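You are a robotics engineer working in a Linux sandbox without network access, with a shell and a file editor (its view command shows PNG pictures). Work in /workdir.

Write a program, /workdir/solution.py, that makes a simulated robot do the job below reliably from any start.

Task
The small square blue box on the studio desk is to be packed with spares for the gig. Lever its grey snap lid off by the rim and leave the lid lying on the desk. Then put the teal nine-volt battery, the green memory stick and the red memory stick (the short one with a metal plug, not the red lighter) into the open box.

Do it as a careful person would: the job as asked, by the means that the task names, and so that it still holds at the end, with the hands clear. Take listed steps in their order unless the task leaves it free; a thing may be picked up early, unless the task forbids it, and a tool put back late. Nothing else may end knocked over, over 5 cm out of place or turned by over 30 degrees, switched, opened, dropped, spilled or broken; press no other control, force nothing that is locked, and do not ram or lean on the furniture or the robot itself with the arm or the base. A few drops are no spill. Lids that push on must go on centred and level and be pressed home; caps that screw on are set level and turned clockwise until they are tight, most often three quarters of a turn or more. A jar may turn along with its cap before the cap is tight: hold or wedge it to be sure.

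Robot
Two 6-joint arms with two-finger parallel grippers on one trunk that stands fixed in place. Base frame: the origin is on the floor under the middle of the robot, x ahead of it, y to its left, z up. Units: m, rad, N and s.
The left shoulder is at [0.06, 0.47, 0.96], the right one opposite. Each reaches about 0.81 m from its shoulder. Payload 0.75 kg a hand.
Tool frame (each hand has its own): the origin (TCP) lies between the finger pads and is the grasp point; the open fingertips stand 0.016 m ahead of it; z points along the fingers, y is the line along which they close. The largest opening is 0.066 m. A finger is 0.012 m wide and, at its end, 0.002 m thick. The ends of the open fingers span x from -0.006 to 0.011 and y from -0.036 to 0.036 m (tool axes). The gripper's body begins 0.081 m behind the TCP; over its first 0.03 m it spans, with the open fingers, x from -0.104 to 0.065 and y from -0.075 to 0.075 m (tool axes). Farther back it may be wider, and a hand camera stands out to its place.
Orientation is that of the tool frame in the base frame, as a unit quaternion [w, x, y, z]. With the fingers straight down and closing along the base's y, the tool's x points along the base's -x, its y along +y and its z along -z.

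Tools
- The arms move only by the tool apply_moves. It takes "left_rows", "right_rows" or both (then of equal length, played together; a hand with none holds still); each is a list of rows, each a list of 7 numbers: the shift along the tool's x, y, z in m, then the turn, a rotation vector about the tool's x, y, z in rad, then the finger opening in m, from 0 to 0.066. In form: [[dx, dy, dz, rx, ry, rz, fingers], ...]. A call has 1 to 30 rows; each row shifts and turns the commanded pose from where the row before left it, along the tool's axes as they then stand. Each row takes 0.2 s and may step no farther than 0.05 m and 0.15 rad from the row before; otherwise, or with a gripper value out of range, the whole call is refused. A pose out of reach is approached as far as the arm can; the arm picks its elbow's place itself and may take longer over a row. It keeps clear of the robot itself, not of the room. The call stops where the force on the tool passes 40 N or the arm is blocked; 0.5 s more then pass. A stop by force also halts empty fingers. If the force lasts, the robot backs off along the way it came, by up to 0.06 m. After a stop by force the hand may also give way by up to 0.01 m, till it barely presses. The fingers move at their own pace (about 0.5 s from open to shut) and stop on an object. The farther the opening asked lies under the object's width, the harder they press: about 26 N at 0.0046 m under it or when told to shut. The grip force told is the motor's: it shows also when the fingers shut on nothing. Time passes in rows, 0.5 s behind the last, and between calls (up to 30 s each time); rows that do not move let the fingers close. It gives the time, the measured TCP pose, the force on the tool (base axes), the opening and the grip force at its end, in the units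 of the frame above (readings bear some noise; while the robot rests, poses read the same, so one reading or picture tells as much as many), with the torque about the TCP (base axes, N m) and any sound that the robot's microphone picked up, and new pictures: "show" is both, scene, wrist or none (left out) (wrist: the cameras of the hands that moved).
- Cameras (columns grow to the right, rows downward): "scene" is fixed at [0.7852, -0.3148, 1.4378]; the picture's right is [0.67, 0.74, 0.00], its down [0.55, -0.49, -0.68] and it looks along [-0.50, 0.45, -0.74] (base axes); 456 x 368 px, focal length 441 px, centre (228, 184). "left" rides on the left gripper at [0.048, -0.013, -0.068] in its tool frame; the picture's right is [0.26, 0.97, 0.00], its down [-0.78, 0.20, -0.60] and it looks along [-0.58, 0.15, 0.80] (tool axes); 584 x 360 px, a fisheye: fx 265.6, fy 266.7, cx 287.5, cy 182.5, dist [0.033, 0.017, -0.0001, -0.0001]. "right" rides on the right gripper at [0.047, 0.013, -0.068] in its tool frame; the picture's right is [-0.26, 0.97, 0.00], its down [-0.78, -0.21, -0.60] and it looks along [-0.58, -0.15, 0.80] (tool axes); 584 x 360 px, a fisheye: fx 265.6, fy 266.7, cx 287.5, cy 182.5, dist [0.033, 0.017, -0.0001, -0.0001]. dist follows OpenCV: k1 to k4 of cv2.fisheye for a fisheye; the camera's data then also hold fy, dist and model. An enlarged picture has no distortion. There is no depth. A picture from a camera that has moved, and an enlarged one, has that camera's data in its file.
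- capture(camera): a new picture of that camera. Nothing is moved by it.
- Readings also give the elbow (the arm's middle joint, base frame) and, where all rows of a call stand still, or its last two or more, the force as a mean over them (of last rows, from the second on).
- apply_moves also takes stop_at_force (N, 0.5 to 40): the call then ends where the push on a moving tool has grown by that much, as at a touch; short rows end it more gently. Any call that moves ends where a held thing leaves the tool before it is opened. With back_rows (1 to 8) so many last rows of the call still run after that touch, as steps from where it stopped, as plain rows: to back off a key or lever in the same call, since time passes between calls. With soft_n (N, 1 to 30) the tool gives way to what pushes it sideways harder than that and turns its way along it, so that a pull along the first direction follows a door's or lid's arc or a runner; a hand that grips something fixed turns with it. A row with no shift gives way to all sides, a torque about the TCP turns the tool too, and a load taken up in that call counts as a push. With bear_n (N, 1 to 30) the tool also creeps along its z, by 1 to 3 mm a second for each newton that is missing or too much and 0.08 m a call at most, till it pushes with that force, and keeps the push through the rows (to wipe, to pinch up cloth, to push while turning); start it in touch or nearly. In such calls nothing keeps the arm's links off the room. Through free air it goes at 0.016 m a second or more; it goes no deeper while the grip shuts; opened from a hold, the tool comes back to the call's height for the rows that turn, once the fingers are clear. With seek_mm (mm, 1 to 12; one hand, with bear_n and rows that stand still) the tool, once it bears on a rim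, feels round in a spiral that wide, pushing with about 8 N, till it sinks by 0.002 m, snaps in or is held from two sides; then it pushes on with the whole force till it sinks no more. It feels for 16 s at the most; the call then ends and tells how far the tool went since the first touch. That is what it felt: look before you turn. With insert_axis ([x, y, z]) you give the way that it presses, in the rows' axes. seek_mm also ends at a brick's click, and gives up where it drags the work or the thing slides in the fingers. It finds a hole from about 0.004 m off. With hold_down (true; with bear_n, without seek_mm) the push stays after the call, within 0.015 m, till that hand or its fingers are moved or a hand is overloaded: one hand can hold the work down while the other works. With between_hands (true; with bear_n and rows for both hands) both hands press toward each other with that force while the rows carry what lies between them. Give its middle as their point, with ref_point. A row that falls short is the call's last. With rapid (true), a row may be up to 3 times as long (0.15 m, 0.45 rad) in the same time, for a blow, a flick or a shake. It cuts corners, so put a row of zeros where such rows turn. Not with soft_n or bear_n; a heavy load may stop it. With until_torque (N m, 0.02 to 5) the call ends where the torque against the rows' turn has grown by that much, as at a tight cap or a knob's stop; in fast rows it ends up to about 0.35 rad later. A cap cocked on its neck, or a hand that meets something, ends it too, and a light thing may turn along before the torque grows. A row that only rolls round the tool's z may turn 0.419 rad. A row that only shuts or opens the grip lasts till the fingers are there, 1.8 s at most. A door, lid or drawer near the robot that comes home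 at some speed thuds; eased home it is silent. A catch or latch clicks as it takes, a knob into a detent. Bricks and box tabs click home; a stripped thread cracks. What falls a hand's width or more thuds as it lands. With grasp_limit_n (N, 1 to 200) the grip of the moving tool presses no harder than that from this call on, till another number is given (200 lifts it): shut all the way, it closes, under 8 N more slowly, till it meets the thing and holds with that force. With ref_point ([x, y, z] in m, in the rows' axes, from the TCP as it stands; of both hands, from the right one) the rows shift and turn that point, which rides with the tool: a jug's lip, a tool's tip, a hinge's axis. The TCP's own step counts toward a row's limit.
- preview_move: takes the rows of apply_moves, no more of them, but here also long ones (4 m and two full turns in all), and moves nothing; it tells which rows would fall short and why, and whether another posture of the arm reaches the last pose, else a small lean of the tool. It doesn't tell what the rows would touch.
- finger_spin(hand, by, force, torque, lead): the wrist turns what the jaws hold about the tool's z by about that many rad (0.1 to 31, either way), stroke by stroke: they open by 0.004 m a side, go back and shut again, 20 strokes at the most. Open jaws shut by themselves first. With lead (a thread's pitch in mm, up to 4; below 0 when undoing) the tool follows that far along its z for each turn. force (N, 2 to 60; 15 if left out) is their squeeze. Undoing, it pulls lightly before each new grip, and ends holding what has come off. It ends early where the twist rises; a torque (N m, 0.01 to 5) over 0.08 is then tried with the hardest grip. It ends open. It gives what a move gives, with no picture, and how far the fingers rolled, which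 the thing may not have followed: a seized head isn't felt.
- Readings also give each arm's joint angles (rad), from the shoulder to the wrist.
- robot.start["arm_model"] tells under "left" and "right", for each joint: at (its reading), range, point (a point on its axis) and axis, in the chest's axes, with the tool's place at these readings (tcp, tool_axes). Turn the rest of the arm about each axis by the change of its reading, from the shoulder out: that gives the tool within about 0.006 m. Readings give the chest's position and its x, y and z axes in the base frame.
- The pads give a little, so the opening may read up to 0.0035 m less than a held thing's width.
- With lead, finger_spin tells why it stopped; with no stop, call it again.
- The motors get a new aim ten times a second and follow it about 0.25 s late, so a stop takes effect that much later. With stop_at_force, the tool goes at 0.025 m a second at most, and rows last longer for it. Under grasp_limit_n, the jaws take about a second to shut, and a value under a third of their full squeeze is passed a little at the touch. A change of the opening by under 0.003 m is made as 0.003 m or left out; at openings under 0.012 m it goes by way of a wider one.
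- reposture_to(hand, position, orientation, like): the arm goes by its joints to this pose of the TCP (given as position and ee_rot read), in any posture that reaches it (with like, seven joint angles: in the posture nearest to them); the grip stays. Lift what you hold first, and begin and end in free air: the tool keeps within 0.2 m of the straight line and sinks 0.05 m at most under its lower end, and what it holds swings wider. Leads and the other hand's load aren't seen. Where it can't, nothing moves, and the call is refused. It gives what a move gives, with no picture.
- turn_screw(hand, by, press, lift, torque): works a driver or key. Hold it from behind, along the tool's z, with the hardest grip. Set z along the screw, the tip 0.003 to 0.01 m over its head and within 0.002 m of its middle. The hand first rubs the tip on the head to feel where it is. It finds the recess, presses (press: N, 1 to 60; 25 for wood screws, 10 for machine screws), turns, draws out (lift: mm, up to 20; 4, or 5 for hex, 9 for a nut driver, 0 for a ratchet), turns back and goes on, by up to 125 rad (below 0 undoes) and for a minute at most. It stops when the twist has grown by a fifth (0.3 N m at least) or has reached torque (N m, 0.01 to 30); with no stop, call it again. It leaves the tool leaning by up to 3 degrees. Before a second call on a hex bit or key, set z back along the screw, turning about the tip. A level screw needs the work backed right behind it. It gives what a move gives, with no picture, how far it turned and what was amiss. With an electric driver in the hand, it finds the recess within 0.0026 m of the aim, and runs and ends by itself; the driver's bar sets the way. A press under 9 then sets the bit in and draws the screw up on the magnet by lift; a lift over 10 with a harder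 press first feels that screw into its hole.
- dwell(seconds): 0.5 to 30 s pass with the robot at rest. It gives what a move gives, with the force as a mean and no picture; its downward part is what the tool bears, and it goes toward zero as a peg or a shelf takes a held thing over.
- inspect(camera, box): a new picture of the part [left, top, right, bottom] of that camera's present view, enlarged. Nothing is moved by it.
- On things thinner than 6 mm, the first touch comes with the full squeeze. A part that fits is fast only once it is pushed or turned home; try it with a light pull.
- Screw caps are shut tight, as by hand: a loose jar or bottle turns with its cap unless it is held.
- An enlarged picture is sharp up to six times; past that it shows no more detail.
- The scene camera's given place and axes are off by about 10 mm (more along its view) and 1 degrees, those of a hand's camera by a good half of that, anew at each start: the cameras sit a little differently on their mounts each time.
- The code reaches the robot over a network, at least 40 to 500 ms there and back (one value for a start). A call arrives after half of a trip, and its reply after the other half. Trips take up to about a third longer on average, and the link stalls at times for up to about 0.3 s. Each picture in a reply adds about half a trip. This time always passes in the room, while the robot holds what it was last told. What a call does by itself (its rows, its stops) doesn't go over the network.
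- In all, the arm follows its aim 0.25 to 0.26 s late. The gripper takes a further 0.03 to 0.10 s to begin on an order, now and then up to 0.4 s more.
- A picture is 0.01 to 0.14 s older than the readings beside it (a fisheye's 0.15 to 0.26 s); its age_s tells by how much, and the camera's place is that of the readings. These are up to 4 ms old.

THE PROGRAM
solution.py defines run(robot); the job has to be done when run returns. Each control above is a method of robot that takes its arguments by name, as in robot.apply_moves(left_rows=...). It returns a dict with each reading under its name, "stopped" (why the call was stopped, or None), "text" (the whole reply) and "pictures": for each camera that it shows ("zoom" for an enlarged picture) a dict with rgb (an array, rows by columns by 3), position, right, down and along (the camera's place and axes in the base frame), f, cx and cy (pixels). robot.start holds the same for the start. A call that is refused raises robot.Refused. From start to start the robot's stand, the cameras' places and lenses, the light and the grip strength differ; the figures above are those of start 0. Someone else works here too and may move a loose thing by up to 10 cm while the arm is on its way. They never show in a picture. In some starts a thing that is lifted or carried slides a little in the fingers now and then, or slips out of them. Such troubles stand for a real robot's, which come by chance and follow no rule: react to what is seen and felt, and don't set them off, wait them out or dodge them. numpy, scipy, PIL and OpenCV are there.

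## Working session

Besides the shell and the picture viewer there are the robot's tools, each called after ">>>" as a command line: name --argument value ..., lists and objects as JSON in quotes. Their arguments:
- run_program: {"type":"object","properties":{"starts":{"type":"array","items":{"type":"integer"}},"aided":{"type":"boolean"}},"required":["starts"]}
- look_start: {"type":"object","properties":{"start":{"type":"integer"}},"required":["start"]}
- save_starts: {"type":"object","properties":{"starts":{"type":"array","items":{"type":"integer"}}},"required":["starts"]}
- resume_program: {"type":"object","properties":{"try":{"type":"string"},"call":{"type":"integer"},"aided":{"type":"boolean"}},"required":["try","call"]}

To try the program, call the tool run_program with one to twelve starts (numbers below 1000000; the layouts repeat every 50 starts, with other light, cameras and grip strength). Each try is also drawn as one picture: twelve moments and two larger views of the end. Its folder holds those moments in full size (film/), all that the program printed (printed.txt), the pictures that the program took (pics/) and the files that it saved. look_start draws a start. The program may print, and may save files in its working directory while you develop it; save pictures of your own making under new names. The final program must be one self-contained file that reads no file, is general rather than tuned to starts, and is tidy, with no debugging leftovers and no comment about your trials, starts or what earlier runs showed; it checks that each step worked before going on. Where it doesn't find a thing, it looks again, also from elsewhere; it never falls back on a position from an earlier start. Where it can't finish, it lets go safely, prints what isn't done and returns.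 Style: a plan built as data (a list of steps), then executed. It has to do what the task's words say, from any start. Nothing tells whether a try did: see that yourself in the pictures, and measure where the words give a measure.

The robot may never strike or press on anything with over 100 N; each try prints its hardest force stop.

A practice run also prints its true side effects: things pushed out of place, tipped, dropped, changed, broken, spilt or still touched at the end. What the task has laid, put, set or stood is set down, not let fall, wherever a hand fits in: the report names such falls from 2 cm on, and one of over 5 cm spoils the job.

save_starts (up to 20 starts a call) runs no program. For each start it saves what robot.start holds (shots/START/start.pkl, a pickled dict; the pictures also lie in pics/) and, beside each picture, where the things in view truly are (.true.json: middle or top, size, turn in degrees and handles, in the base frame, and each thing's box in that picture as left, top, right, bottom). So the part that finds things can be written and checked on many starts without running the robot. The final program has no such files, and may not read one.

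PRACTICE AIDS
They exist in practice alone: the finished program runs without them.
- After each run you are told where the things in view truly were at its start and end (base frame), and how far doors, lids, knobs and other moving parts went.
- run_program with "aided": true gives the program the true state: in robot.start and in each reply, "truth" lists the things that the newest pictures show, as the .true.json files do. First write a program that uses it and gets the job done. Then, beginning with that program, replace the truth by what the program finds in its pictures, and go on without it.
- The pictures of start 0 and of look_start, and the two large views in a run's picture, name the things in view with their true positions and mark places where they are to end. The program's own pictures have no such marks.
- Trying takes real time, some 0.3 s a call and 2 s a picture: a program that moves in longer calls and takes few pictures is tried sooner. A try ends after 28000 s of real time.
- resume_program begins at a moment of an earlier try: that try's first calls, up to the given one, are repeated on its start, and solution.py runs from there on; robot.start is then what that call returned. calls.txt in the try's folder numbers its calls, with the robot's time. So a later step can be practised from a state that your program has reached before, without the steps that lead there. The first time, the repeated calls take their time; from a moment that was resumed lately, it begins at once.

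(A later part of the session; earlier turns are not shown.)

```bash
cd /workdir && cat src/a_vision.py
```

```text
"""Lever the lid off the blue box, lay it on the desk and pack the spares into the box.

Things are found by fitting block models to the pictures. Each hand works from what its own
camera sees, close to the target, since the joint readings alone are not exact enough.
"""
from collections import Counter, namedtuple
from itertools import product

import cv2
import numpy as np
from scipy.optimize import least_squares
from scipy.spatial.transform import Rotation

# ---------------------------------------------------------------- geometry

UP = np.array([0.0, 0.0, 1.0])


def unit(v):
    v = np.asarray(v, float)
    return v / (np.linalg.norm(v, axis=-1, keepdims=True) + 1e-12)


def ramp(x, zero, one):
    return np.clip((x - zero) / (one - zero), 0, 1)


def turn(rotvec):
    return Rotation.from_rotvec(rotvec).as_matrix()


def yawed(degrees):
    return turn(np.radians(degrees) * UP)


def pose(rotation=None, position=(0, 0, 0)):
    T = np.eye(4)
    T[:3, :3] = np.eye(3) if rotation is None else rotation
    T[:3, 3] = position
    return T


def inverse(T):
    return pose(T[:3, :3].T, -T[:3, :3].T @ T[:3, 3])


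def carry(T, points):
    return np.asarray(points) @ T[:3, :3].T + T[:3, 3]


def shifted(T, by):
    return pose(T[:3, :3], T[:3, 3] + by)


def nudged(T, x):
    """T shifted by x[:3] and turned about its own origin by the rotation vector x[3:]."""
    return pose(turn(x[3:]) @ T[:3, :3], T[:3, 3] + x[:3])


def twist(A, B):
    """The nudge that takes A to B."""
    return np.r_[B[:3, 3] - A[:3, 3], Rotation.from_matrix(B[:3, :3] @ A[:3, :3].T).as_rotvec()]


def heading(T):
    return np.degrees(np.arctan2(T[1, 0], T[0, 0]))


def lean(T):
    return np.degrees(np.arccos(np.clip(T[2, 2], -1, 1)))


def upright(T):
    return pose(yawed(heading(T)), T[:3, 3])


def apart(A, B):
    return np.linalg.norm(A[:3, 3] - B[:3, 3])


def wrapped(degrees, period=360):
    return (degrees + period / 2) % period - period / 2


def grid(*axes):
    return np.stack(np.meshgrid(*axes, indexing="ij"), -1)


def cuboid(low, high):
    """A convex solid as (normals, offsets) of its bounding planes."""
    return np.vstack([np.eye(3), -np.eye(3)]), np.r_[high, -np.asarray(low, float)]


def moved_solid(T, solid):
    normals = solid[0] @ T[:3, :3].T
    return normals, solid[1] + normals @ T[:3, 3]


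def ray_hits(eye, rays, solid):
    normals, offsets = solid
    rate = rays @ normals.T
    t = (offsets - normals @ eye) / np.where(abs(rate) < 1e-9, 1e-9, rate)
    return np.where(rate < 0, t, 0).max(-1) < np.where(rate >= 0, t, np.inf).min(-1)


# ---------------------------------------------------------------- the things

# How well a pixel suits a colour, from log(R/G), log(G/B) and its brightness.
COLOURS = {
    "teal": lambda a, b, v: ramp(a, 0.3, -0.2) * ramp(abs(b), 0.25, 0.12) * ramp(v, 20, 45),
    "green": lambda a, b, v: ramp(a, 0.25, -0.05) * ramp(b, 0.12, 0.3),
    "red": lambda a, b, v: (ramp(a * (1 + 1.5 * ramp(v, 140, 210)), 0.45, 1.35)
                            * ramp(abs(b), 0.45, 0.25) * ramp(v, 15, 30)),
    "metal": lambda a, b, v: ramp(abs(a - 0.2), 0.75, 0.4) * ramp(b, 0.25, 0.1),
    "grey": lambda a, b, v: ramp(abs(a - 0.42), 0.5, 0.25) * ramp(abs(b - 0.15), 0.24, 0.1),
    "blue": lambda a, b, v: ramp(b + 0.25 * a, 0.02, -0.14) * ramp(v, 130, 90),
}


class Shape:
    """Coloured blocks (low corner, high corner, colour; in mm) as points on their edges and faces.

    The origin is the middle of the underside. The first block gives the telling colour.
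    A busy shape has print or inner edges that must not be taken for its outline.
    """

    def __init__(self, *blocks, rounding=0.0, busy=False):
        self.rounding, self.busy = rounding / 1000, busy
        self.colours = [colour for _, _, colour in blocks]
        self.blocks = [(np.array(low) / 1000, np.array(high) / 1000) for low, high, _ in blocks]
        self.size = np.max([b[1] for b in self.blocks], 0) - np.min([b[0] for b in self.blocks], 0)
        self.middle = self.size[2] / 2 * UP
        self.corners = np.vstack([grid(*zip(*block)).reshape(-1, 3) for block in self.blocks])
        spacing, axes, edges, faces = self.size[0] / 15, np.eye(3), [], []
        for k, (low, high) in enumerate(self.blocks):
            mid, half = (low + high) / 2, np.diag(high - low) / 2
            for i, j, m in ((0, 1, 2), (1, 2, 0), (2, 0, 1)):
                along = self._steps(2 * half[i, i] / spacing)
                for s, t in grid((-1, 1), (-1, 1)).reshape(-1, 2):
                    edges += [(k, mid + s * half[j] + t * half[m] + u * half[i], axes[i], s * axes[j], t * axes[m])
                              for u in along]
                across = grid(self._steps(half[j, j] / spacing / 1.3), self._steps(half[m, m] / spacing / 1.3))
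                faces += [(k, mid + s * half[i] + 0.9 * (u * half[j] + v * half[m]), s * axes[i])
                          for s in (-1, 1) for u, v in across.reshape(-1, 2)]
        edges = [e for e in edges if not self._covered(e[0], e[1])]
        faces = [f for f in faces if not self._covered(f[0], f[1])]
        self.edge_block, self.edge, self.edge_way, self.edge_side_a, self.edge_side_b = map(np.array, zip(*edges))
        self.face_block, self.face, self.face_normal = map(np.array, zip(*faces))

    @staticmethod
    def _steps(count):
        count = int(round(count))
        return (2 * np.arange(count) + 1) / max(count, 1) - 1

    def _covered(self, own, point):
        return any(k != own and (point > low - 1e-5).all() and (point < high + 1e-5).all()
                   for k, (low, high) in enumerate(self.blocks))

    def solids(self, T, margin=0.0):
        return [moved_solid(T, cuboid(low - margin, high + margin)) for low, high in self.blocks]

    def edges_facing(self, eye):
        """Which edge points show from these eyes, and which of them lie on the first block's outline."""
        view = unit(eye[..., None, :] - self.edge)
        a, b = (view * self.edge_side_a).sum(-1), (view * self.edge_side_b).sum(-1)
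        return (a * b < 0) | (np.minimum(a, b) > 0.25), (a * b < 0) & (self.edge_block == 0)

    def overrun(self, view, pixels, normals, gap):
        """How surely the shape's own colour goes on to both sides of these edge pixels."""
        if not self.busy:
            return 0.0
        sides = [view.sample(view.colour[self.colours[0]], pixels + side * gap * normals) for side in (-1, 1)]
        return ramp(np.minimum(*sides), 0.6, 0.9)

    def rounded_edges(self, eye):
        """Where the edge points appear from this eye, as the edges are not sharp."""
        diagonal = self.edge_side_a + self.edge_side_b
        tangent = unit(np.cross(self.edge_way, eye - self.edge))
        outward = (tangent * diagonal).sum(1, keepdims=True)
        return self.edge + self.rounding * (np.where(abs(outward) > 1, tangent * np.sign(outward), unit(diagonal))
                                            - diagonal)


def stick(colour):
    return Shape(((-26, -9, 0), (14, 9, 8), colour), ((14, -6, 1.7), (26, 6, 6.3), "metal"), rounding=1.5)


SHUT_BOX = Shape(((-35, -35, 0), (35, 35, 42), "blue"), ((-36, -36, 42), (36, 36, 64), "grey"))
OPEN_BOX = Shape(((-35, -35, 0), (35, 35, 42), "blue"), ((-33, -33, 42), (33, 33, 42.1), "blue"), busy=True)
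LID = Shape(((-36, -36, 0), (36, 36, 22), "grey"))
BATTERY = Shape(((-22.5, -13, 0), (22.5, 13, 17), "teal"), busy=True)
BATTERY_ON_EDGE = Shape(((-22.5, -8.5, 0), (22.5, 8.5, 26), "teal"), busy=True)
GREEN_STICK, RED_STICK = stick("green"), stick("red")

# ---------------------------------------------------------------- the gripper

TIP_Z, TIP_BACK, TIP_FRONT = 0.016, -0.0025, 0.0078
TIP = np.array([(TIP_BACK + TIP_FRONT) / 2, 0, TIP_Z])
FLARE_FRONT, FLARE_BACK, FLARE_OUT, FLARE_IN = 0.198, 0.347, 0.436, 0.09


def finger_solids(opening, margin=0.0015):
    solids = []
    for s in (-1, 1):
        normals = np.array([[0, -s, -FLARE_IN], [0, s, FLARE_OUT], [1, 0, FLARE_FRONT],
                            [-1, 0, FLARE_BACK], [0, 0, 1]])
        offsets = np.array([-opening / 2, opening / 2 + 0.0005, TIP_FRONT, -TIP_BACK, 0])
        near, far = sorted([s * (opening / 2 + 0.002), s * (opening / 2 + 0.036)])
        solids += [(normals, offsets + normals[:, 2] * TIP_Z + margin),
                   cuboid([-0.03, near, -0.09], [0.022, far, -0.034])]
    return solids


def finger_outline(opening, eye):
    """Points and directions along those edges of the fingertips that the hand's camera sees."""
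    lines = []
    for s in (-1, 1):
        front, back = (np.array([x, opening / 2 - 0.0001, TIP_Z]) for x in (TIP_FRONT, TIP_BACK))
        outer, inner = np.array([FLARE_FRONT, FLARE_OUT, -1]), np.array([-FLARE_BACK, FLARE_IN, -1])
        ridge = front + [0, 0.0003, 0]
        own = [(ridge + 0.002 * outer, ridge + 0.025 * outer, 14)]
        if s * eye[1] < opening / 2 - 0.008:
            own += [(0.85 * front + 0.15 * back, 0.15 * front + 0.85 * back, 8),
                    (back + 0.002 * inner, back + 0.035 * inner, 14)]
        lines += [(p * [1, s, 1], q * [1, s, 1], n) for p, q, n in own]
    return (np.vstack([np.linspace(p, q, n) for p, q, n in lines]),
            np.vstack([np.tile(unit(q - p), (n, 1)) for p, q, n in lines]))


# ---------------------------------------------------------------- pictures

class View:
    """A picture, its lens, the camera's pose and a mask of what is not hidden in it."""

    def __init__(self, picture):
        rgb = np.asarray(picture["rgb"], np.float32)
        self.size = np.array(rgb.shape[1::-1])
        self.focal = np.array([picture["f"], picture.get("fy", picture["f"])], float)
        self.centre = np.array([picture["cx"], picture["cy"]], float)
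        self.fisheye = np.array(picture["dist"], float) if picture.get("model") == "fisheye" else None
        u, _, v = np.linalg.svd(np.array([picture["right"], picture["down"], picture["along"]], float).T)
        self.pose = pose(u @ v, picture["position"])
        self.tone = cv2.GaussianBlur(np.sqrt(rgb + 4), (0, 0), 0.7)
        smooth = cv2.GaussianBlur(rgb, (0, 0), 1.0)
        r, g, b = np.log(smooth + 8).transpose(2, 0, 1)
        self.hue = (r - g, g - b, smooth.mean(2))
        self.colour = {name: suits(*self.hue).astype(np.float32) for name, suits in COLOURS.items()}
        self.clear = np.zeros(rgb.shape[:2], np.float32)
        self.clear[3:-3, 3:-3] = 1
        if self.fisheye is not None:
            self.clear *= np.linalg.norm((self._pixels(1) - self.centre) / self.focal, axis=-1) < 1.13

    def _pixels(self, stride):
        return grid(*(np.arange((stride - 1) / 2, n, stride) for n in self.size)).transpose(1, 0, 2)

    def _bent(self, angle):
        return 1 + sum(k * angle ** (2 * i + 2) for i, k in enumerate(self.fisheye) if abs(k) > 1e-3)

    def hide(self, solids):
        """Masks out solids, given in the base frame."""
        rays = self.rays(self._pixels(2)) @ self.pose[:3, :3].T
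        hidden = np.any([ray_hits(self.pose[:3, 3], rays, solid) for solid in solids], 0)
        self.clear *= 1 - cv2.resize(hidden.astype(np.uint8), tuple(self.size), interpolation=cv2.INTER_NEAREST)

    def project(self, points):
        """Pixels of points given in the camera's frame."""
        if self.fisheye is None:
            return self.centre + self.focal * points[..., :2] / np.maximum(points[..., 2:], 1e-4)
        radius = np.hypot(points[..., :1], points[..., 1:2]) + 1e-12
        angle = np.arctan2(radius, points[..., 2:])
        return self.centre + self.focal * points[..., :2] * (angle * self._bent(angle) / radius)

    def pixels_of(self, points):
        """Pixels of points given in the base frame."""
        return self.project(carry(inverse(self.pose), points))

    def rays(self, pixels):
        q = (pixels - self.centre) / self.focal
        if self.fisheye is None:
            return unit(np.concatenate([q, np.ones_like(q[..., :1])], -1))
        angle = radius = np.linalg.norm(q, axis=-1, keepdims=True) + 1e-12
        for _ in range(6):
            angle = radius / self._bent(angle)
        return np.concatenate([q / radius * np.sin(angle), np.cos(angle)], -1)

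    @staticmethod
    def sample(image, pixels):
        flat = np.asarray(pixels, np.float32).reshape(-1, 2)
        padded = np.concatenate([flat, np.zeros((-len(flat) % 1024, 2), np.float32)]).reshape(-1, 1024, 2)
        values = cv2.remap(image, padded, None, cv2.INTER_LINEAR, borderMode=cv2.BORDER_REPLICATE)
        return values.reshape((-1,) + image.shape[2:])[:len(flat)].reshape(pixels.shape[:-1] + image.shape[2:])

    def edge_pixels(self, points, ways):
        """Pixels of edge points (camera's frame), and the edges' normals in the picture."""
        pixels = self.project(points)
        along = unit(self.project(points + 1e-4 * ways) - pixels)
        return pixels, along[..., ::-1] * [-1, 1]

    def step_across(self, pixels, normals, gap):
        a, b = self.sample(self.tone, pixels + gap * normals), self.sample(self.tone, pixels - gap * normals)
        return np.linalg.norm(a - b, axis=-1)

    def nearest_edges(self, pixels, normals, reach):
        """Where the likeliest edge lies along each normal, and how strong it is."""
        s = np.arange(-reach - 1.5, reach + 1.51, 0.5)
        line = pixels[:, None] + s[None, :, None] * normals[:, None]
        along = normals[:, None, ::-1] * [1, -1]
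        profile = sum(self.sample(self.tone, line + side * along) for side in (-1.5, 0, 1.5)) / 3
        slope, s = np.linalg.norm(profile[:, 4:] - profile[:, :-4], axis=2), s[2:-2]
        peak = (slope[:, 1:-1] >= slope[:, :-2]) & (slope[:, 1:-1] >= slope[:, 2:])
        best = (peak * np.sqrt(slope[:, 1:-1]) * np.exp(-0.5 * (s[1:-1] / reach) ** 2)).argmax(1) + 1
        before, at, after = (slope[np.arange(len(best)), best + k] for k in (-1, 0, 1))
        offset = s[best] + np.clip(0.25 * (before - after) / (before - 2 * at + after - 1e-9), -0.25, 0.25)
        return pixels + offset[:, None] * normals, at * peak.any(1)


def fit_mount(shots, nominal):
    """The camera's pose on the hand, from (view, opening) pairs that show the fingertips."""
    span = np.arange(-0.017, 0.0171, 0.001)
    offsets, rotation, score = grid(span, span, span[::2]).reshape(-1, 3), nominal[:3, :3], 0
    for view, opening in shots:
        points, ways = (a[::2] for a in finger_outline(opening, nominal[:3, 3]))
        pixels, normals = view.edge_pixels((points - nominal[:3, 3] - offsets[:, None]) @ rotation, ways @ rotation)
        score = score + np.sqrt(np.minimum(view.step_across(pixels, normals, 2.0), 5)).mean(1)
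    x = np.r_[offsets[np.argmax(score)], 0, 0, 0]
    for reach in (5, 3, 2, 1.5):
        mount, matches, total = nudged(nominal, x), [], 0
        for view, opening in shots:
            points, ways = finger_outline(opening, mount[:3, 3])
            pixels, normals = view.edge_pixels(carry(inverse(mount), points), ways @ mount[:3, :3])
            found, strength = view.nearest_edges(pixels, normals, reach)
            matches.append((view, *(a[strength > 0.5] for a in (points, found, normals))))
            total += len(points)

        def misses(x):
            back = inverse(nudged(nominal, x))
            return np.concatenate([((view.project(carry(back, p)) - q) * n).sum(1) for view, p, q, n in matches]
                                  + [40 * x[3:]])

        result = least_squares(misses, x, loss="cauchy", f_scale=reach / 4, x_scale=[1e-3] * 3 + [1e-2] * 3)
        x = result.x
    return nudged(nominal, x), (abs(result.fun[:-3]) < 0.7).sum() / total


# ---------------------------------------------------------------- finding things in a picture

Sighting = namedtuple("Sighting", "shape pose edges colour shown")
Spread = namedtuple("Spread", "side height tilt yaw")
CELL = 0.007
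WORK_AREA = grid(np.arange(0.2, 0.75, CELL), np.arange(-0.45, 0.45, CELL), [0.0])[:, :, 0]
IN_REACH = np.hypot(WORK_AREA[..., 0] - 0.06, abs(WORK_AREA[..., 1]) - 0.47) < 0.72


class Poses:
    """Many poses of one shape (rotations, and places of its middle), weighed against one view at once."""

    def __init__(self, view, shape, rotations, middles):
        self.view, self.shape = view, shape
        self.rotations, self.middles = view.pose[:3, :3].T @ rotations, carry(inverse(view.pose), middles)
        self.eyes = shape.middle - (self.middles[:, None] @ self.rotations)[:, 0]

    def _turned(self, vectors):
        return vectors @ self.rotations.transpose(0, 2, 1)

    def _placed(self, points):
        return self._turned(points - self.shape.middle) + self.middles[:, None]

    def colour(self):
        """How well the faces' colours suit, and the share of the shape that is in sight."""
        view, shape = self.view, self.shape
        pixels = view.project(self._placed(shape.face))
        facing = np.maximum((unit(self.eyes[:, None] - shape.face) * shape.face_normal).sum(-1), 0)
        seen, colour = facing * view.sample(view.clear, pixels), 1.0
        for k, name in enumerate(shape.colours):
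            own = shape.face_block == k
            suits = (seen[:, own] * view.sample(view.colour[name], pixels[:, own])).sum(1)
            colour = colour * ((suits + 0.1) / (seen[:, own].sum(1) + 0.2)) ** (0.3 if k else 1)
        return colour, seen.sum(1) / (facing.sum(1) + 1e-9)

    def edges(self, gap):
        """How much the picture changes across the shape's edges."""
        view, shape, some = self.view, self.shape, slice(None, None, 2)
        pixels, normals = view.edge_pixels(self._placed(shape.edge[some]), self._turned(shape.edge_way[some]))
        facing, outline = (mask[:, some] for mask in shape.edges_facing(self.eyes))
        seen = facing * view.sample(view.clear, pixels)
        steps = np.sqrt(np.minimum(view.step_across(pixels, normals, gap) / 4, 1))
        steps = steps - 1.5 * outline * shape.overrun(view, pixels, normals, gap + 2)
        return (seen * steps).sum(1) / (seen.sum(1) + 3)


def anneal(view, shape, guess, spread, rng):
    """A rough pose near the guess, by drawing ever closer around the best poses so far."""
    middle = carry(guess, shape.middle)
    sight = middle - view.pose[:3, 3]
    sigma = np.array([spread.side, spread.side, spread.height, spread.tilt, spread.tilt, spread.yaw])
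    ways = np.array([[1, 0, 0], [0, 1, 0], unit(sight) / max(abs(unit(sight)[2]), 0.4)])
    best = np.zeros((1, 6))
    for scale, count in ((1, 500), (0.5, 250), (0.3, 200), (0.15, 150), (0.08, 120)):
        x = np.vstack([best, best[rng.integers(len(best), size=count)] + scale * rng.normal(size=(count, 6))])
        d = x * sigma
        rotations = turn(d[:, 3:] * [1, 1, 0]) @ turn(d[:, 3:] * UP) @ guess[:3, :3]
        middles = middle + d[:, :3] @ ways
        gap = max(1.3, 0.6 * scale * spread.side * view.focal[0] / np.linalg.norm(sight))
        poses = Poses(view, shape, rotations, middles)
        colour, shown = poses.colour()
        merit = (poses.edges(gap) + 0.6 * colour) * shown ** 0.15 - 0.015 * (x[:, 2:5] ** 2).sum(1)
        order = np.argsort(-merit)[:max(3, int(20 * scale))]
        best, top = x[order], order[0]
    return pose(rotations[top], middles[top] - rotations[top] @ shape.middle), merit[top]


def refine(view, shape, rough, level, spread):
    """Fits the shape's edges to the picture's; its tilt is held loosely to that of `level`."""
    centred, back = rough @ pose(None, shape.middle), inverse(view.pose)
    at = lambda x: nudged(centred, x) @ pose(None, -shape.middle)
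    x, matched = np.zeros(6), np.zeros(1)
    for reach in (4, 2.5, 1.5):
        seen_as = back @ at(x)
        eye = inverse(seen_as)[:3, 3]
        points = shape.rounded_edges(eye)
        pixels, normals = view.edge_pixels(carry(seen_as, points), shape.edge_way @ seen_as[:3, :3].T)
        facing, outline = shape.edges_facing(eye)
        usable = facing & (view.sample(view.clear, pixels) > 0.99)
        if usable.sum() < 12:
            return Sighting(shape, rough, 0.0, 0.0, 0.0)
        points, normals = points[usable], normals[usable]
        found, strength = view.nearest_edges(pixels[usable], normals, reach)
        weight = ramp(strength, 0.25, 1.0)

        def misses(x):
            T = at(x)
            off = ((view.project(carry(back @ T, points)) - found) * normals).sum(1)
            return np.r_[off * weight, 15 * x[:3], 1.2 * (T[:3, 2] - level[:3, 2]) / spread.tilt]

        result = least_squares(misses, x, loss="soft_l1", f_scale=reach / 6, x_scale=[1e-3] * 3 + [1e-2] * 3)
        x, matched = result.x, weight * (abs(result.fun[:-6]) < 0.9 * weight)
        matched = matched - outline[usable] * shape.overrun(view, pixels[usable], normals, 4)
    T = at(x)
    colour, shown = Poses(view, shape, T[None, :3, :3], carry(T, shape.middle)[None]).colour()
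    return Sighting(shape, T, matched.mean(), colour[0], shown[0])


def worth(sighting):
    return sighting.edges * sighting.colour * sighting.shown ** 0.15 if sighting else 0.0


def plausible(sighting):
    """Good enough for a thing that is expected there. Glare may wash out the colour of one whose edges fit well."""
    return (sighting is not None and sighting.edges > 0.55 and sighting.shown > 0.2
            and sighting.colour > (0.07 if sighting.edges > 0.85 else 0.2))


def convincing(sighting):
    return plausible(sighting) and worth(sighting) > 0.42 and sighting.shown > 0.3


def likely_places(view, shape, floor, count=10):
    """Poses on the level `floor` where a patch of the shape's colour and size stands out."""
    places, cells = WORK_AREA + floor * UP, shape.size[0] / CELL
    colour, shown = Poses(view, shape, np.eye(3)[None], places.reshape(-1, 3) + shape.middle).colour()
    suits = (colour * ramp(shown, 0.1, 0.5)).reshape(places.shape[:2])
    tone = (15 * view.sample(view.tone, view.pixels_of(places + 2 * shape.middle))).astype(np.uint8)
    oddness = np.linalg.norm(tone - cv2.medianBlur(tone, 2 * int(0.6 * cells) + 1).astype(float), axis=2)
    oddness = cv2.GaussianBlur(ramp(oddness, 4, 25), (0, 0), cells / 6)
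    response = IN_REACH * suits * oddness * (1 + 2 * np.maximum(suits - cv2.GaussianBlur(suits, (0, 0), cells / 2), 0))
    window = np.ones((2 * int(cells / 3) + 1,) * 2, np.uint8)
    peaks = np.argwhere((response == cv2.dilate(response, window)) & (response > 0.02))
    peaks = peaks[np.argsort(-response[tuple(peaks.T)])][:count]
    return [pose(None, places[i, j]) for i, j in peaks]


def along_the_sight(view, guess):
    """The guess at several distances from the camera, since a picture tells the distance least well."""
    return [shifted(guess, farther * unit((guess - view.pose)[:3, 3])) for farther in (0, -0.008, 0.008)]


def best_sighting(view, shape, guesses, spread):
    rng = np.random.default_rng(0)
    rough = sorted(((*anneal(view, shape, guess, spread, rng), guess) for guess in guesses), key=lambda r: -r[1])
    return max((refine(view, shape, T, guess, spread) for T, _, guess in rough[:3]), key=worth, default=None)
```

```bash
cd /workdir && sed -n 300,470p src/b_robot.py
```

```text
        return self.frame[:3, :3] * [1, self.arm.side, 1]

    def at(self, out, height, opening=None):
        """The tool's pose that has the lower fingertip so far out from the box's middle and so high."""
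        to_upper = self.rotation[:, 1] * np.sign(self.rotation[2, 1]) * (opening or self.opening) / 2
        return self.frame @ tips_at(self.rotation, [0, out * self.arm.side, height] + to_upper)

    @property
    def tip(self):
        return (self.arm.tool - self.at(0, 0))[:3, 3] @ self.axes

    @property
    def lead(self):
        return (self.arm.command - self.arm.reading)[:3, 3] @ self.axes

    def reaches(self, spare):
        return self.arm.reaches(self.at(0.03, 0.05), spare)

    def advanced(self, inward, lift):
        """The command moved on. A push also deflects the arm along the rim, which is made up for."""
        along = -0.5 * inward - np.clip(0.3 * self.tip[0], -0.001, 0.001)
        return shifted(self.arm.command, self.axes @ [along, -inward, min(lift, HARDEST_LIFT - self.lead[2])])


def levers(left, right, box):
    """The wedge that goes under the near rim, and the pusher that bears on the far one as squarely as it can."""
    wedge = Lever(left, box, WEDGE_OPENING, 32)
    pushers = [Lever(right, box, 0.018, 40, swing) for swing in range(0, 56, 5)]
    pushers = [p for p in pushers[:8] if p.reaches(0.075)] + [p for p in pushers[7:] if p.reaches(0.03)]
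    if not pushers or not wedge.reaches(0.02):
        raise Setback("the box is out of reach")
    return wedge, pushers[0]


def overhang(wedge, pusher):
    """How far the lid stands out over the wedge's tip."""
    return LID.size[1] - 0.001 - wedge.tip[1] - pusher.tip[1]


# ---------------------------------------------------------------- the job

class Setback(Exception):
    """A step did not work out; it may be tried again."""


BOX = Thing("box", (SHUT_BOX, OPEN_BOX))
BOX_LID = Thing("lid", (LID,))
NINE_VOLT = Thing("battery", (BATTERY, BATTERY_ON_EDGE))
GREEN = Thing("green memory stick", (GREEN_STICK,))
RED = Thing("red memory stick", (RED_STICK,))
SPARES = (NINE_VOLT, GREEN, RED)

USUAL_DESK_HEIGHT = 0.75
FULL_VIEW = 0.85  # with less of a thing in sight, its distance is misjudged
NEAR, IN_HAND = Spread(0.007, 0.007, 0.04, 0.08), Spread(0.003, 0.003, 0.12, 0.04)
IN_BOX = Spread(0.008, 0.006, 0.15, 0.3)


class Job:
    def __init__(self, robot):
        self.robot = robot
        self.left, self.right = self.arms = Arm("left", robot.start), Arm("right", robot.start)
        self.known, self.ruled_out = {}, set()
        self.desk = USUAL_DESK_HEIGHT
        self.searches, self.failed_grips = Counter(), Counter()
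        self.handled, self.in_box = set(), set()

    # ---- moving

    def drive(self, commands, openings=None, step=0.04, rest=0, pictures=False):
        """Moves the hands in straight lines to the commanded poses; gives the robot's last reply."""
        for arm, opening in (openings or {}).items():
            arm.opening = opening
        for _ in range(8):
            turns = {arm: arm.turn_to(goal) for arm, goal in commands.items()}
            count = int(max(max(apart(arm.command, goal) / step, np.linalg.norm(turns[arm]) / 0.12)
                            for arm, goal in commands.items())) + 1
            now, rows = min(count, 30 - rest), {}
            for arm, goal in commands.items():
                shift, own = (goal[:3, 3] - arm.command[:3, 3]) / count, []
                for _ in range(now):
                    own.append([*(shift @ arm.command[:3, :3]), *(turns[arm] / count), arm.opening])
                    arm.command = pose(arm.command[:3, :3] @ turn(turns[arm] / count), arm.command[:3, 3] + shift)
                rows[arm.name + "_rows"] = np.array(own + [[0] * 6 + [arm.opening]] * rest).tolist()
            reply = self.robot.apply_moves(**rows, show="wrist" if pictures and now == count else "none")
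            for arm in self.arms:
                arm.read(reply)
            stop = reply["stopped"] or next((key for key in reply if "out of reach" in key), None)
            if stop:
                for arm in self.arms if reply["stopped"] else commands:
                    arm.command = arm.reading
                if "left the tool" not in stop or any(arm.load for arm in commands):
                    raise Setback(stop)
            elif now == count:
                return reply
        raise Setback("the way is too long")

    def go(self, goals, openings=None, step=0.04, within=None, pictures=False):
        """Brings the tools to the goals, correcting from the readings till they are `within` that distance."""
        sinking = [arm for arm, goal in goals.items()
                   if (arm.tool - goal)[2, 3] > max(0.012, 0.45 * apart(arm.tool, goal))]
        for _ in range(3 if within else 1):
            reply = self.drive({arm: arm.command_for(goal) for arm, goal in goals.items()}, openings, step,
                               rest=1, pictures=pictures and not within)
            if not within or all(apart(arm.tool, goal) < within or arm.is_borne for arm, goal in goals.items()):
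                break
        if pictures and not within:
            # A free descent shows how far the command truly is from where it was reckoned to be.
            for arm in sinking:
                arm.command = shifted(arm.command, np.clip((arm.tool - goals[arm])[:3, 3], -0.004, 0.004))
        return self.look(*goals, reply=reply) if pictures else None

    def set_jaws(self, arm, opening):
        self.drive({arm: arm.command}, {arm: opening}, rest=2)

    def rise(self, arm, height=0.11, step=0.025):
        """Lifts the tool straight up till it is at least that high over the desk."""
        for _ in range(3):
            missing = self.desk + height - arm.tool[2, 3]
            if missing < 0.007:
                break
            goal = shifted(arm.tool, missing * UP)
            while not arm.reaches(goal, 0.02):
                goal = shifted(goal, 0.003 * unit(arm.shoulder - goal[:3, 3]))
            self.go({arm: goal}, step=step)

    def touch_down(self, arm, goal):
        """Lowers the tool to the goal, and on till what it holds comes to rest."""
        for deeper in (0, 0.006, 0.012, 0.018):
            aim = shifted(goal, -deeper * UP)
            self.go({arm: aim}, step=0.006)
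            if (arm.tool - aim)[2, 3] > 0.0025:
                break

    def ease_off(self, arm):
        """Raises the command little by little, till the fingertips just leave what they press on."""
        pressed = arm.reading
        for lead in np.arange(0.002, 0.027, 0.004):
            self.drive({arm: shifted(pressed, lead * UP)}, rest=1)
            if (arm.reading - pressed)[2, 3] > 0.0006:
                break

    def park(self, *arms):
        for arm in arms or self.arms:
            home = pose(aimed(0, 90), [0.3, 0.3 * arm.side, self.desk + 0.24])
            if apart(arm.tool, home) > 0.05:
                self.rise(arm, 0.13)
                arm.level = np.eye(3)
                self.go({arm: home})

    def take_turn(self, arm):
        """Gets the other arm out of the way, and this one high enough to travel."""
        self.park(self.left if arm is self.right else self.right)
        self.rise(arm, 0.12)

    # ---- looking

    def look(self, *arms, reply=None):
        pictures = (reply or {}).get("pictures") or {}
        return {arm: arm.view(pictures.get(arm.name) or self.robot.capture(camera=arm.name)["pictures"][arm.name])
                for arm in arms}

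    def scene(self):
        return View(self.robot.capture(camera="scene")["pictures"]["scene"])

    def spot(self, view, thing, expected=None):
        """The thing in this view, near where it is expected or else anywhere on the desk; or None."""
        floor, doubt = (self.desk, 0.018) if thing is BOX else (self.desk + 0.02, 0.045)
        doubt = doubt if view.fisheye is not None else max(doubt, 0.035)
        stands = lambda seen: abs(seen.pose[2, 3] - floor) < max(doubt, 0.035) and lean(seen.pose) < 20
        near = expected and best_sighting(view, expected.shape, along_the_sight(view, expected.pose), NEAR)
```

```bash
cd /workdir && sed -n 470,620p src/b_robot.py; cat build.sh; cat dev/tr.sh; ls
```

```text
        near = expected and best_sighting(view, expected.shape, along_the_sight(view, expected.pose), NEAR)
        options = [near] if plausible(near) and stands(near) else []
        if not options or (worth(near) < 0.55 and near.edges < 0.85):
            for shape in (shape for shape in thing.shapes if shape not in self.ruled_out):
                spread = Spread(shape.size[1] / 5, 0.55 * doubt, 0.04, 0.5 if shape.size[0] == shape.size[1] else 2.0)
                seen = best_sighting(view, shape, likely_places(view, shape, floor), spread)
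                if convincing(seen) and stands(seen):
                    options.append(seen)
        return max(options, key=worth, default=None)

    def note(self, arm, view, thing, expected=None):
        """Looks for the thing in a hand's view and remembers it where it is seen."""
        seen = self.spot(view, thing, expected or self.known.get(thing))
        if seen is None:
            return None
        if thing is BOX:
            place = arm.level_by(seen.pose)
            view.pose, self.desk = arm.tool @ arm.mount, self.desk + 0.3 * (place[2, 3] - self.desk)
        else:
            place = pose(seen.pose[:3, :3], carry(seen.pose, seen.shape.middle) - seen.shape.middle)
        self.known[thing] = seen._replace(pose=upright(place))
        return self.known[thing]

    def follow(self, arm, view, thing, before, tolerance):
        """The thing as the hand sees it now, provided that it is still about where it was before."""
        seen = self.note(arm, view, thing, before)
        if seen is None:
            self.known.pop(thing, None)
            raise Setback(f"the {thing.name} is not where it was")
        shift, sight = (seen.pose - before.pose)[:3, 3], unit((seen.pose - view.pose)[:3, 3])
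        if np.linalg.norm(shift - 0.5 * (shift @ sight) * sight) > tolerance or seen.shape is not before.shape:
            raise Setback(f"the {thing.name} has moved")
        return seen

    def glimpse_box(self, view):
        """The box's remembered place, brought up to date if this view happens to show enough of the box."""
        box = self.known[BOX]
        seen = best_sighting(view, box.shape, along_the_sight(view, box.pose), NEAR)
        if convincing(seen) and apart(seen.pose, box.pose) < 0.04:
            self.known[BOX] = seen._replace(pose=upright(seen.pose))
        return self.known[BOX]

    def look_at(self, arm, x, y):
        """Takes the hand to where its camera has this place on the desk in view, and gives that view."""
        for pitch in range(80, 39, -5):
            tool = tips_at(aimed(0, pitch), [x, y, self.desk] - 0.2 * aimed(0, pitch - 10)[:, 2])
            if arm.reaches(tool, 0.055):
                break
        self.take_turn(arm)
        return self.go({arm: tool}, {arm: 0.06}, pictures=True)[arm]

    def look_for(self, thing, x, y):
        """Looks at this place for the thing; with it, notes the spares that are in full view."""
        arm = self.left if y > 0.02 else self.right
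        view = self.look_at(arm, x, y)
        found = self.note(arm, view, thing)
        for other in SPARES:
            if found and other not in self.known and other not in self.in_box:
                seen = self.note(arm, view, other)
                if seen and seen.shown < FULL_VIEW:
                    del self.known[other]
        return found

    def find(self, thing):
        """Where the thing is, as last seen or by looking from one place after another."""
        if thing in self.known:
            return self.known[thing]
        self.park()
        hint = self.spot(self.scene(), thing)
        places = ([hint.pose[:2, 3]] if hint else []) + list(product((0.54, 0.44, 0.62, 0.36), (-0.09, 0.09)))
        self.searches[thing] += 1
        for place in np.roll(places, -(self.searches[thing] // 3), axis=0):
            seen = self.look_for(thing, *place)
            if seen and seen.shown < FULL_VIEW:
                seen = self.look_for(thing, *seen.pose[:2, 3]) or seen
            if seen:
                return seen
        raise Setback(f"the {thing.name} is nowhere in sight")

    def survey(self):
        """Looks at the box from above and from the scene camera; gives the box and the map of bare desk."""
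        x, y = self.find(BOX).pose[:2, 3]
        view = self.look_at(self.left, x, y + 0.03)
        box = self.note(self.left, view, BOX)
        if box is None:
            del self.known[BOX]
            raise Setback("the box is not where it was")
        scene = self.scene()
        from_afar = self.spot(scene, BOX, box)
        return box, bare_desk([(view, box)] + ([(scene, from_afar)] if from_afar else []))

    # ---- steps: getting ready

    def calibrate(self):
        """Finds where each hand's camera sits, from the fingertips' outlines at several openings."""
        shots = {arm: [] for arm in self.arms}
        for opening, shift in ((0.06, 0.0), (0.045, -0.02), (0.025, -0.02)):
            reply = self.drive({arm: shifted(arm.command, [shift, 0, 0.005]) for arm in self.arms},
                               dict.fromkeys(self.arms, opening), rest=3, pictures=True)
            for arm in self.arms:
                shots[arm].append((View(reply["pictures"][arm.name]), arm.width))
        for arm in self.arms:
            mount, share = fit_mount(shots[arm], inverse(arm.reading) @ shots[arm][-1][0].pose)
            if share < 0.55:
                raise Setback(f"the {arm.name} camera does not show its fingertips clearly")
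            arm.mount = mount

    # ---- steps: the lid

    def open_box(self):
        box, bare = self.survey()
        if box.shape is SHUT_BOX:
            wedge, pusher = levers(self.left, self.right, box)
            self.close_in(wedge, pusher)
            self.spring_snap(wedge, pusher)
            bite = self.slide_lid(wedge, pusher)
            self.lever_up(wedge)
            self.lay_lid(wedge, bite, bare)
            if self.survey()[0].shape is SHUT_BOX:
                raise Setback("the lid is still on the box")
        self.ruled_out.add(SHUT_BOX)

    def close_in(self, *both):
        """Brings a left fingertip under the near rim and the right ones onto the far rim, looking on the way."""
        for k, places in enumerate(TO_THE_RIMS):
            views = self.go({lever.arm: lever.at(*place) for lever, place in zip(both, places)},
                            {lever.arm: lever.opening for lever in both}, step=0.012 if k else 0.04, pictures=True)
            for lever in both:
                lever.box = self.follow(lever.arm, views[lever.arm], BOX, lever.box, 0.018 if k else 0.05)

    def spring_snap(self, wedge, pusher):
        """Bears on the far rim, against the finger braced under the near one, and lifts till the snap lets go.

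        Both fingertips are kept just over the height at which they began, so that the box neither is held
        down nor tips. Beyond a firm bearing, the far rim is raised further before it is borne on harder.
        """
        heights = np.array([wedge.tip[2], pusher.tip[2]]) + 0.0015
        for _ in range(28):
            wedge_low, pusher_low = heights - [wedge.tip[2], pusher.tip[2]]
            bearing = -wedge.lead[1] - pusher.lead[1]
            inward = 0.0012 * (bearing < (FIRM_BEARING if pusher_low > 0 else HARDEST_BEARING))
            heights[1] += 0.001 * (bearing > FIRM_BEARING and pusher_low < 0.001)
            slack = np.clip(0.010 - wedge.lead[2], 0, 0.007) * (wedge_low > 0)
            wedge_lift = 0.001 + slack + np.clip(0.6 * wedge_low, -0.002, 0.002)
            drop = np.clip(pusher.lead[2] - pusher_low - 0.003, 0, 0.005)
            pusher_lift = np.clip(0.001 + 2 * pusher_low, -drop, 0.005)
            reply = self.drive({self.left: wedge.advanced(inward, wedge_lift),
                                self.right: pusher.advanced(inward, pusher_lift)},
                               {arm: arm.width for arm in self.arms}, rest=1)
            if "pop" in (reply.get("heard") or "") or overhang(wedge, pusher) > LEAST_BITE:
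                return
#!/bin/bash
cd /workdir; cat src/a_vision.py src/b_robot.py > solution.py; [ "$1" = clean ] || cat dev/hook.py >> solution.py
[ "$1" = lid ] && echo 'PLAN=PLAN[:3]+PLAN[-1:]' >> solution.py
python3 -m py_compile solution.py && wc -l solution.py
#!/bin/bash
# tr.sh RUN from to width : compact trace
f=$(ls -d /workdir/runs/$1*|head -1)/trace.txt
awk -v a=${2:-0} -v b=${3:-9999} '{n=substr($1,2)+0} n>=a&&n<=b' $f | sed -e 's/  */ /g' -e 's/\[ /[/g' -e 's/ \]/]/g' -e 's/, /,/g' | awk '{ if ($2=="err") {$1=""; printf "%s", $0} else if ($2=="TRUE") {$1="";$2=""; printf "\n  T%s", $0} else printf "\n%s",$0 } END{print ""}' | sed -E 's/^\[[0-9]+\] v([0-9]+_[0-9]+)_/ v\1 /' | cut -c1-${4:-200}
__pycache__
build.sh
dev
pics
runs
shots
solution.py
src
start0
viz
```

```bash
cd /workdir && dev/tr.sh 079_start223 0 999 230 | grep -v -e wide -e near | sed -n 1,400p | tail -n 230 | head -n 130; cat runs/079_start223*/printed.txt
```

```text
  T  battery [368,-2,758] y-90 t0
[110] l 376,11,772 lag 0,-3,8 w24.8 f33 F19
  T  battery [367,0,815] y-90 t0
[111] l 375,12,829 lag -7,5,-25 w24.8 f33 F10 err -2,1,-1
[111] == lower_into_box left battery
  T  battery [425,88,847] y-97 t2
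[112] l 430,97,861 lag -4,1,-19 w24.8 f33 F26 err -3,3,-3
 v112_094 BATTERY hand e0.89 c0.83 s1.00 at 428,98,835 yaw-2 lean4 d 0,1,2
  T  battery [438,77,816] y-97 t5
[113] l 445,86,830 lag -3,0,-0 w24.8 f33 F27 err -1,2,-0
 v113_096 BATTERY hand e0.99 c0.79 s1.00 at 442,86,806 yaw-3 lean5 d -1,-0,1
  T  battery [436,72,804] y-98 t6
[114] l 443,80,819 lag -1,-0,1 w24.8 f33 F29 err -1,-0,-2
  T  battery [435,72,765] y-98 t6
[115] l 442,81,780 lag 2,-4,6 w24.8 f33 F7 err -2,0,-1
[115] == let_go left
  T  box [436,71,771] y-97 t0 | battery [434,70,762] y-97 t0
[116] l 441,81,776 lag 1,-4,2 w32.5 f0 F14
  T  box [434,73,771] y-98 t0 | battery [431,74,762] y-99 t0
[117] l 442,80,836 lag -4,1,-24 w32.9 f0 F10 err 1,-2,-2
[117] == look_into_box left battery
[118] l 444,79,869 lag -4,2,-24 w32.9 f0 F10 err 1,-1,1
[119] l 431,91,847 lag -4,-0,-19 w61.9 f0 F31 err -2,2,-2
 v119_099 BATTERY inbox e0.98 c0.62 s1.00 at 440,79,746 yaw177 lean10 d 1,-3,-7
 v119_100 BATTERY_ON_EDGE inbox e0.71 c0.62 s0.99 at 435,85,746 yaw176 lean16 d -3,3,-7
[119] == pass_over green memory stick
[119] == survey
[120] l 435,88,870 lag -2,-1,-22 w61.9 f0 F10 err 4,-4,2
[121] l 371,111,953 lag 2,-3,-11 w58.8 f0 F23 err 1,-1,1
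[122] == pick right green memory stick Grip(angle=0,pitch=68)
[123] l 302,301,984 lag 4,-3,-5 w58.8 f0 F15 err 2,1,-3
[124] r 478,-65,891 lag -0,-3,-1 w39.9 f0 F25 err -1,0,-3
[125] r 492,-65,854 lag -2,-2,-2 w39.9 f0 F24 err 0,-2,-3
[126] r 506,-65,829 lag -2,-0,2 w39.9 f0 F17 err 2,1,1
[127] r 510,-65,815 lag -4,1,3 w39.9 f0 F13 err 0,1,2
[128] r 513,-67,804 lag -4,1,4 w39.9 f0 F27 err -1,0,1
  T  stick [516,-70,788] y-90 t1
[130] r 515,-66,803 lag -2,1,4 w16.8 f33 F7
  T  stick [516,-71,811] y-90 t1
[131] r 514,-68,826 lag -7,-5,-29 w16.8 f33 F10 err -1,-2,-2
  T  stick [363,9,813] y-110 t7 | lid [433,205,761] y-105 t0
[132] r 363,12,828 lag 0,-3,-2 w16.8 f33 F29 err -1,0,-2
 v132_109 GREEN_STICK hand e0.84 c0.94 s0.99 at 362,13,809 yaw-20 lean8 d -2,1,2
  T  stick [358,-4,765] y-110 t8
[133] r 358,-1,780 lag -2,2,3 w16.8 f33 F6 err -5,-2,-3
  T  stick [362,-3,756] y-110 t7
[134] r 362,0,771 lag -3,-1,5 w16.8 f32 F23 err -0,-0,2
  T  stick [365,0,755] y-110 t7
[135] r 364,2,770 lag 1,5,16 w16.8 f33 F17 err 2,2,8
[135] == let_go right
  T  stick [365,0,754] y-110 t0
[136] r 364,3,770 lag 1,5,16 w24.8 f0 F6
  T  stick [363,-4,754] y-110 t0
[137] r 365,5,834 lag -5,-4,-25 w24.8 f0 F10 err 1,2,-3
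[137] == pick left green memory stick Grip(angle=0,pitch=88)
[138] r 366,6,878 lag -3,-3,-25 w24.8 f0 F10 err 2,1,1
[139] r 299,-297,986 lag -0,3,-4 w24.8 f0 F15 err -1,3,-1
[140] l 362,1,881 lag 1,-3,3 w39.9 f0 F29 err 0,-3,1
[141] l 366,9,817 lag 3,-7,7 w39.9 f0 F9 err 2,-1,-1
[142] l 369,9,788 lag -0,-5,7 w39.9 f0 F6 err -1,-0,-0
[143] l 371,6,777 lag -2,-1,4 w39.9 f0 F24 err 1,-2,2
[144] l 372,5,777 lag -0,-4,17 w38.5 f0 F21 err 2,-3,13
[145] == ease_off left
[146] l 372,5,777 lag -0,0,-2 w39.5 f0 F17
[147] l 371,6,776 lag -1,2,-7 w39.9 f0 F15
[148] l 371,7,776 lag -2,3,-11 w39.9 f0 F7
[149] l 370,8,776 lag -3,4,-15 w39.9 f0 F14
[150] l 369,10,776 lag -3,5,-19 w39.9 f0 F16
[151] l 369,10,780 lag -3,5,-20 w39.9 f0 F17
[152] l 369,10,780 lag -4,5,-19 w0.0 f26 F18
[152] == recover
[153] l 368,10,778 lag -1,0,-2 w0.0 f26 F2
[154] l 366,13,877 lag -5,6,-23 w0.0 f26 F9 err -2,3,0
[154] == look_into_box left green memory stick
[155] l 419,105,845 lag -4,3,-16 w61.9 f0 F27 err -4,4,-1
 v155_119 GREEN_STICK inbox e0.73 c0.01 s0.84 at 421,89,783 yaw175 lean3 d -19,6,14
[156] l 449,131,846 lag -3,1,1 w61.9 f0 F24 err -2,1,0
 v156_121 GREEN_STICK inbox e0.41 c0.09 s0.25 at 444,71,772 yaw71 lean1 d 2,-9,3
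[157] l 393,75,844 lag -0,2,1 w61.9 f0 F26 err -0,2,-3
 v157_123 GREEN_STICK inbox e0.43 c0.48 s0.17 at 460,98,766 yaw-146 lean10 d 23,14,-4
[158] l 393,76,877 lag -3,4,-22 w61.9 f0 F8 err -1,1,-1
[159] l 297,301,984 lag 0,-3,-6 w61.9 f0 F15 err -3,1,-3
[161] r 293,-8,950 lag -3,-1,-1 w59.8 f0 F24 err -3,1,-2
[161] == pick left green memory stick Grip(angle=0,pitch=88)
[162] r 299,-300,985 lag -0,2,-4 w59.8 f0 F14 err -1,-0,-3
[163] l 368,10,860 lag -2,4,1 w30.1 f0 F27 err -1,4,1
[164] l 362,12,814 lag 1,-1,6 w30.1 f0 F10 err -3,4,-4
[165] l 371,6,791 lag 0,-1,5 w30.1 f0 F24 err 3,-3,3
[166] l 368,11,772 lag 2,-2,8 w30.1 f0 F8 err -2,3,-2
[167] HEARD None stopped in row 3 (left hand): the force on the tool passed its limit at 40 N (the readings are from after the stop); the commanded pose is now the measured one
[167] STOP stopped in row 3 (left hand): the force on the tool passed its limit at 40 N (the readings are from after the stop); the commanded pose is now the measured one
[167] l 372,7,765 lag 0,0,0 w29.4 f0 F3
[167] == recover
[168] l 371,6,881 lag -3,3,-19 w30.1 f0 F10 err -1,-1,3
[168] == pass_over green memory stick
[168] == survey
[169] l 358,122,955 lag -3,-3,-6 w59.8 f0 F21 err -4,1,3
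[170] == pick left green memory stick Grip(angle=270,pitch=90)
[171] l 368,5,874 lag -0,1,6 w64.0 f0 F32 err -0,-1,4
[172] l 361,4,814 lag 3,-1,8 w64.0 f0 F8 err -2,3,-1
[173] l 366,5,786 lag 2,-4,5 w64.0 f0 F15 err 0,0,-2
[174] l 368,4,771 lag 2,-2,6 w64.0 f0 F22 err 1,0,-1
[175] l 368,3,769 lag 5,-1,16 w62.6 f0 F29 err 2,0,8
[176] == ease_off left
[177] l 369,2,772 lag 1,-1,1 w64.0 f0 F24
  T  stick [373,-5,754] y-107 t0
[178] l 370,1,773 lag 1,-2,2 w0.0 f26 F7
[178] == recover
[179] l 371,-2,778 lag 1,-3,5 w0.0 f26 F20
[180] l 374,-7,881 lag -1,0,-19 w0.0 f25 F10 err 3,-5,5
[180] == look_into_box left green memory stick
[181] l 431,97,850 lag -1,-4,-12 w61.9 f0 F28 err 0,-4,6
 v181_143 GREEN_STICK inbox e0.70 c0.01 s0.86 at 426,88,775 yaw176 lean3 d -13,6,6
[182] l 464,125,850 lag -0,-4,7 w61.9 f0 F26 err 4,-4,5
 v182_145 GREEN_STICK inbox e0.47 c0.30 s0.16 at 453,62,759 yaw91 lean8 d 13,-17,-10
[183] l 406,70,848 lag 2,-2,8 w61.9 f0 F22 err 3,-2,3
 v183_147 GREEN_STICK inbox e0.73 c0.01 s0.64 at 407,87,794 yaw176 lean2 d -30,3,25
[184] l 408,66,883 lag -1,1,-15 w61.9 f0 F10 err 3,-4,5
[185] l 301,296,991 lag 2,-5,1 w61.9 f0 F15 err 1,-4,3
[187] r 300,-13,949 lag -1,-4,-1 w59.8 f0 F24 err -2,-2,-3
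[187] == pick left green memory stick Grip(angle=0,pitch=88)
[188] r 298,-299,985 lag 1,4,-4 w59.8 f0 F15 err -2,1,-3
[189] l 382,4,866 lag 2,-1,10 w30.1 f0 F31 err 3,-1,9
[190] l 376,4,820 lag 4,-4,12 w30.1 f0 F9 err 2,-3,5
[191] l 374,9,785 lag 0,-5,9 w30.1 f0 F9 err -3,0,-1
[192] l 380,8,771 lag 0,-1,5 w30.1 f0 F26 err 0,1,-0
[193] HEARD None stopped in row 2 (left hand): the force on the tool passed its limit at 40 N (the readings are from after the stop); the commanded pose is now the measured one
[193] STOP stopped in row 2 (left hand): the force on the tool passed its limit at 40 N (the readings are from after the stop); the commanded pose is now the measured one
[193] l 382,6,767 lag 0,0,0 w29.0 f0 F5
[193] == recover
leave the lid lying on the desk: the lid is not seen lying flat on the desk
put the battery into the box: stopped in row 6 (left hand): the held thing left the tool; the commanded pose is now the measured one
put the battery into the box: stopped in row 3 (left hand): the force on the tool passed its limit at 40 N (the readings are from after the stop); the commanded pose is now the measured one
put the battery into the box: stopped in row 7 (left hand): the held thing left the tool; the commanded pose is now the measured one
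put the green memory stick into the box: the fingers missed the green memory stick
put the green memory stick into the box: stopped in row 3 (left hand): the force on the tool passed its limit at 40 N (the readings are from after the stop); the commanded pose is now the measured one
put the green memory stick into the box: the fingers missed the green memory stick
put the green memory stick into the box: stopped in row 2 (left hand): the force on the tool passed its limit at 40 N (the readings are from after the stop); the commanded pose is now the measured one
put the green memory stick into the box: the fingers do not get at the green memory stick
put the green memory stick into the box: stopped in row 3 (left hand): the force on the tool passed its limit at 40 N (the readings are from after the stop); the commanded pose is now the measured one
put the green memory stick into the box: the fingers do not get at the green memory stick
put the green memory stick into the box: the fingers missed the green memory stick
put the green memory stick into the box: stopped in row 2 (left hand): the force on the tool passed its limit at 40 N (the readings are from after the stop); the commanded pose is now the measured one
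Not done: put the green memory stick into the box
```

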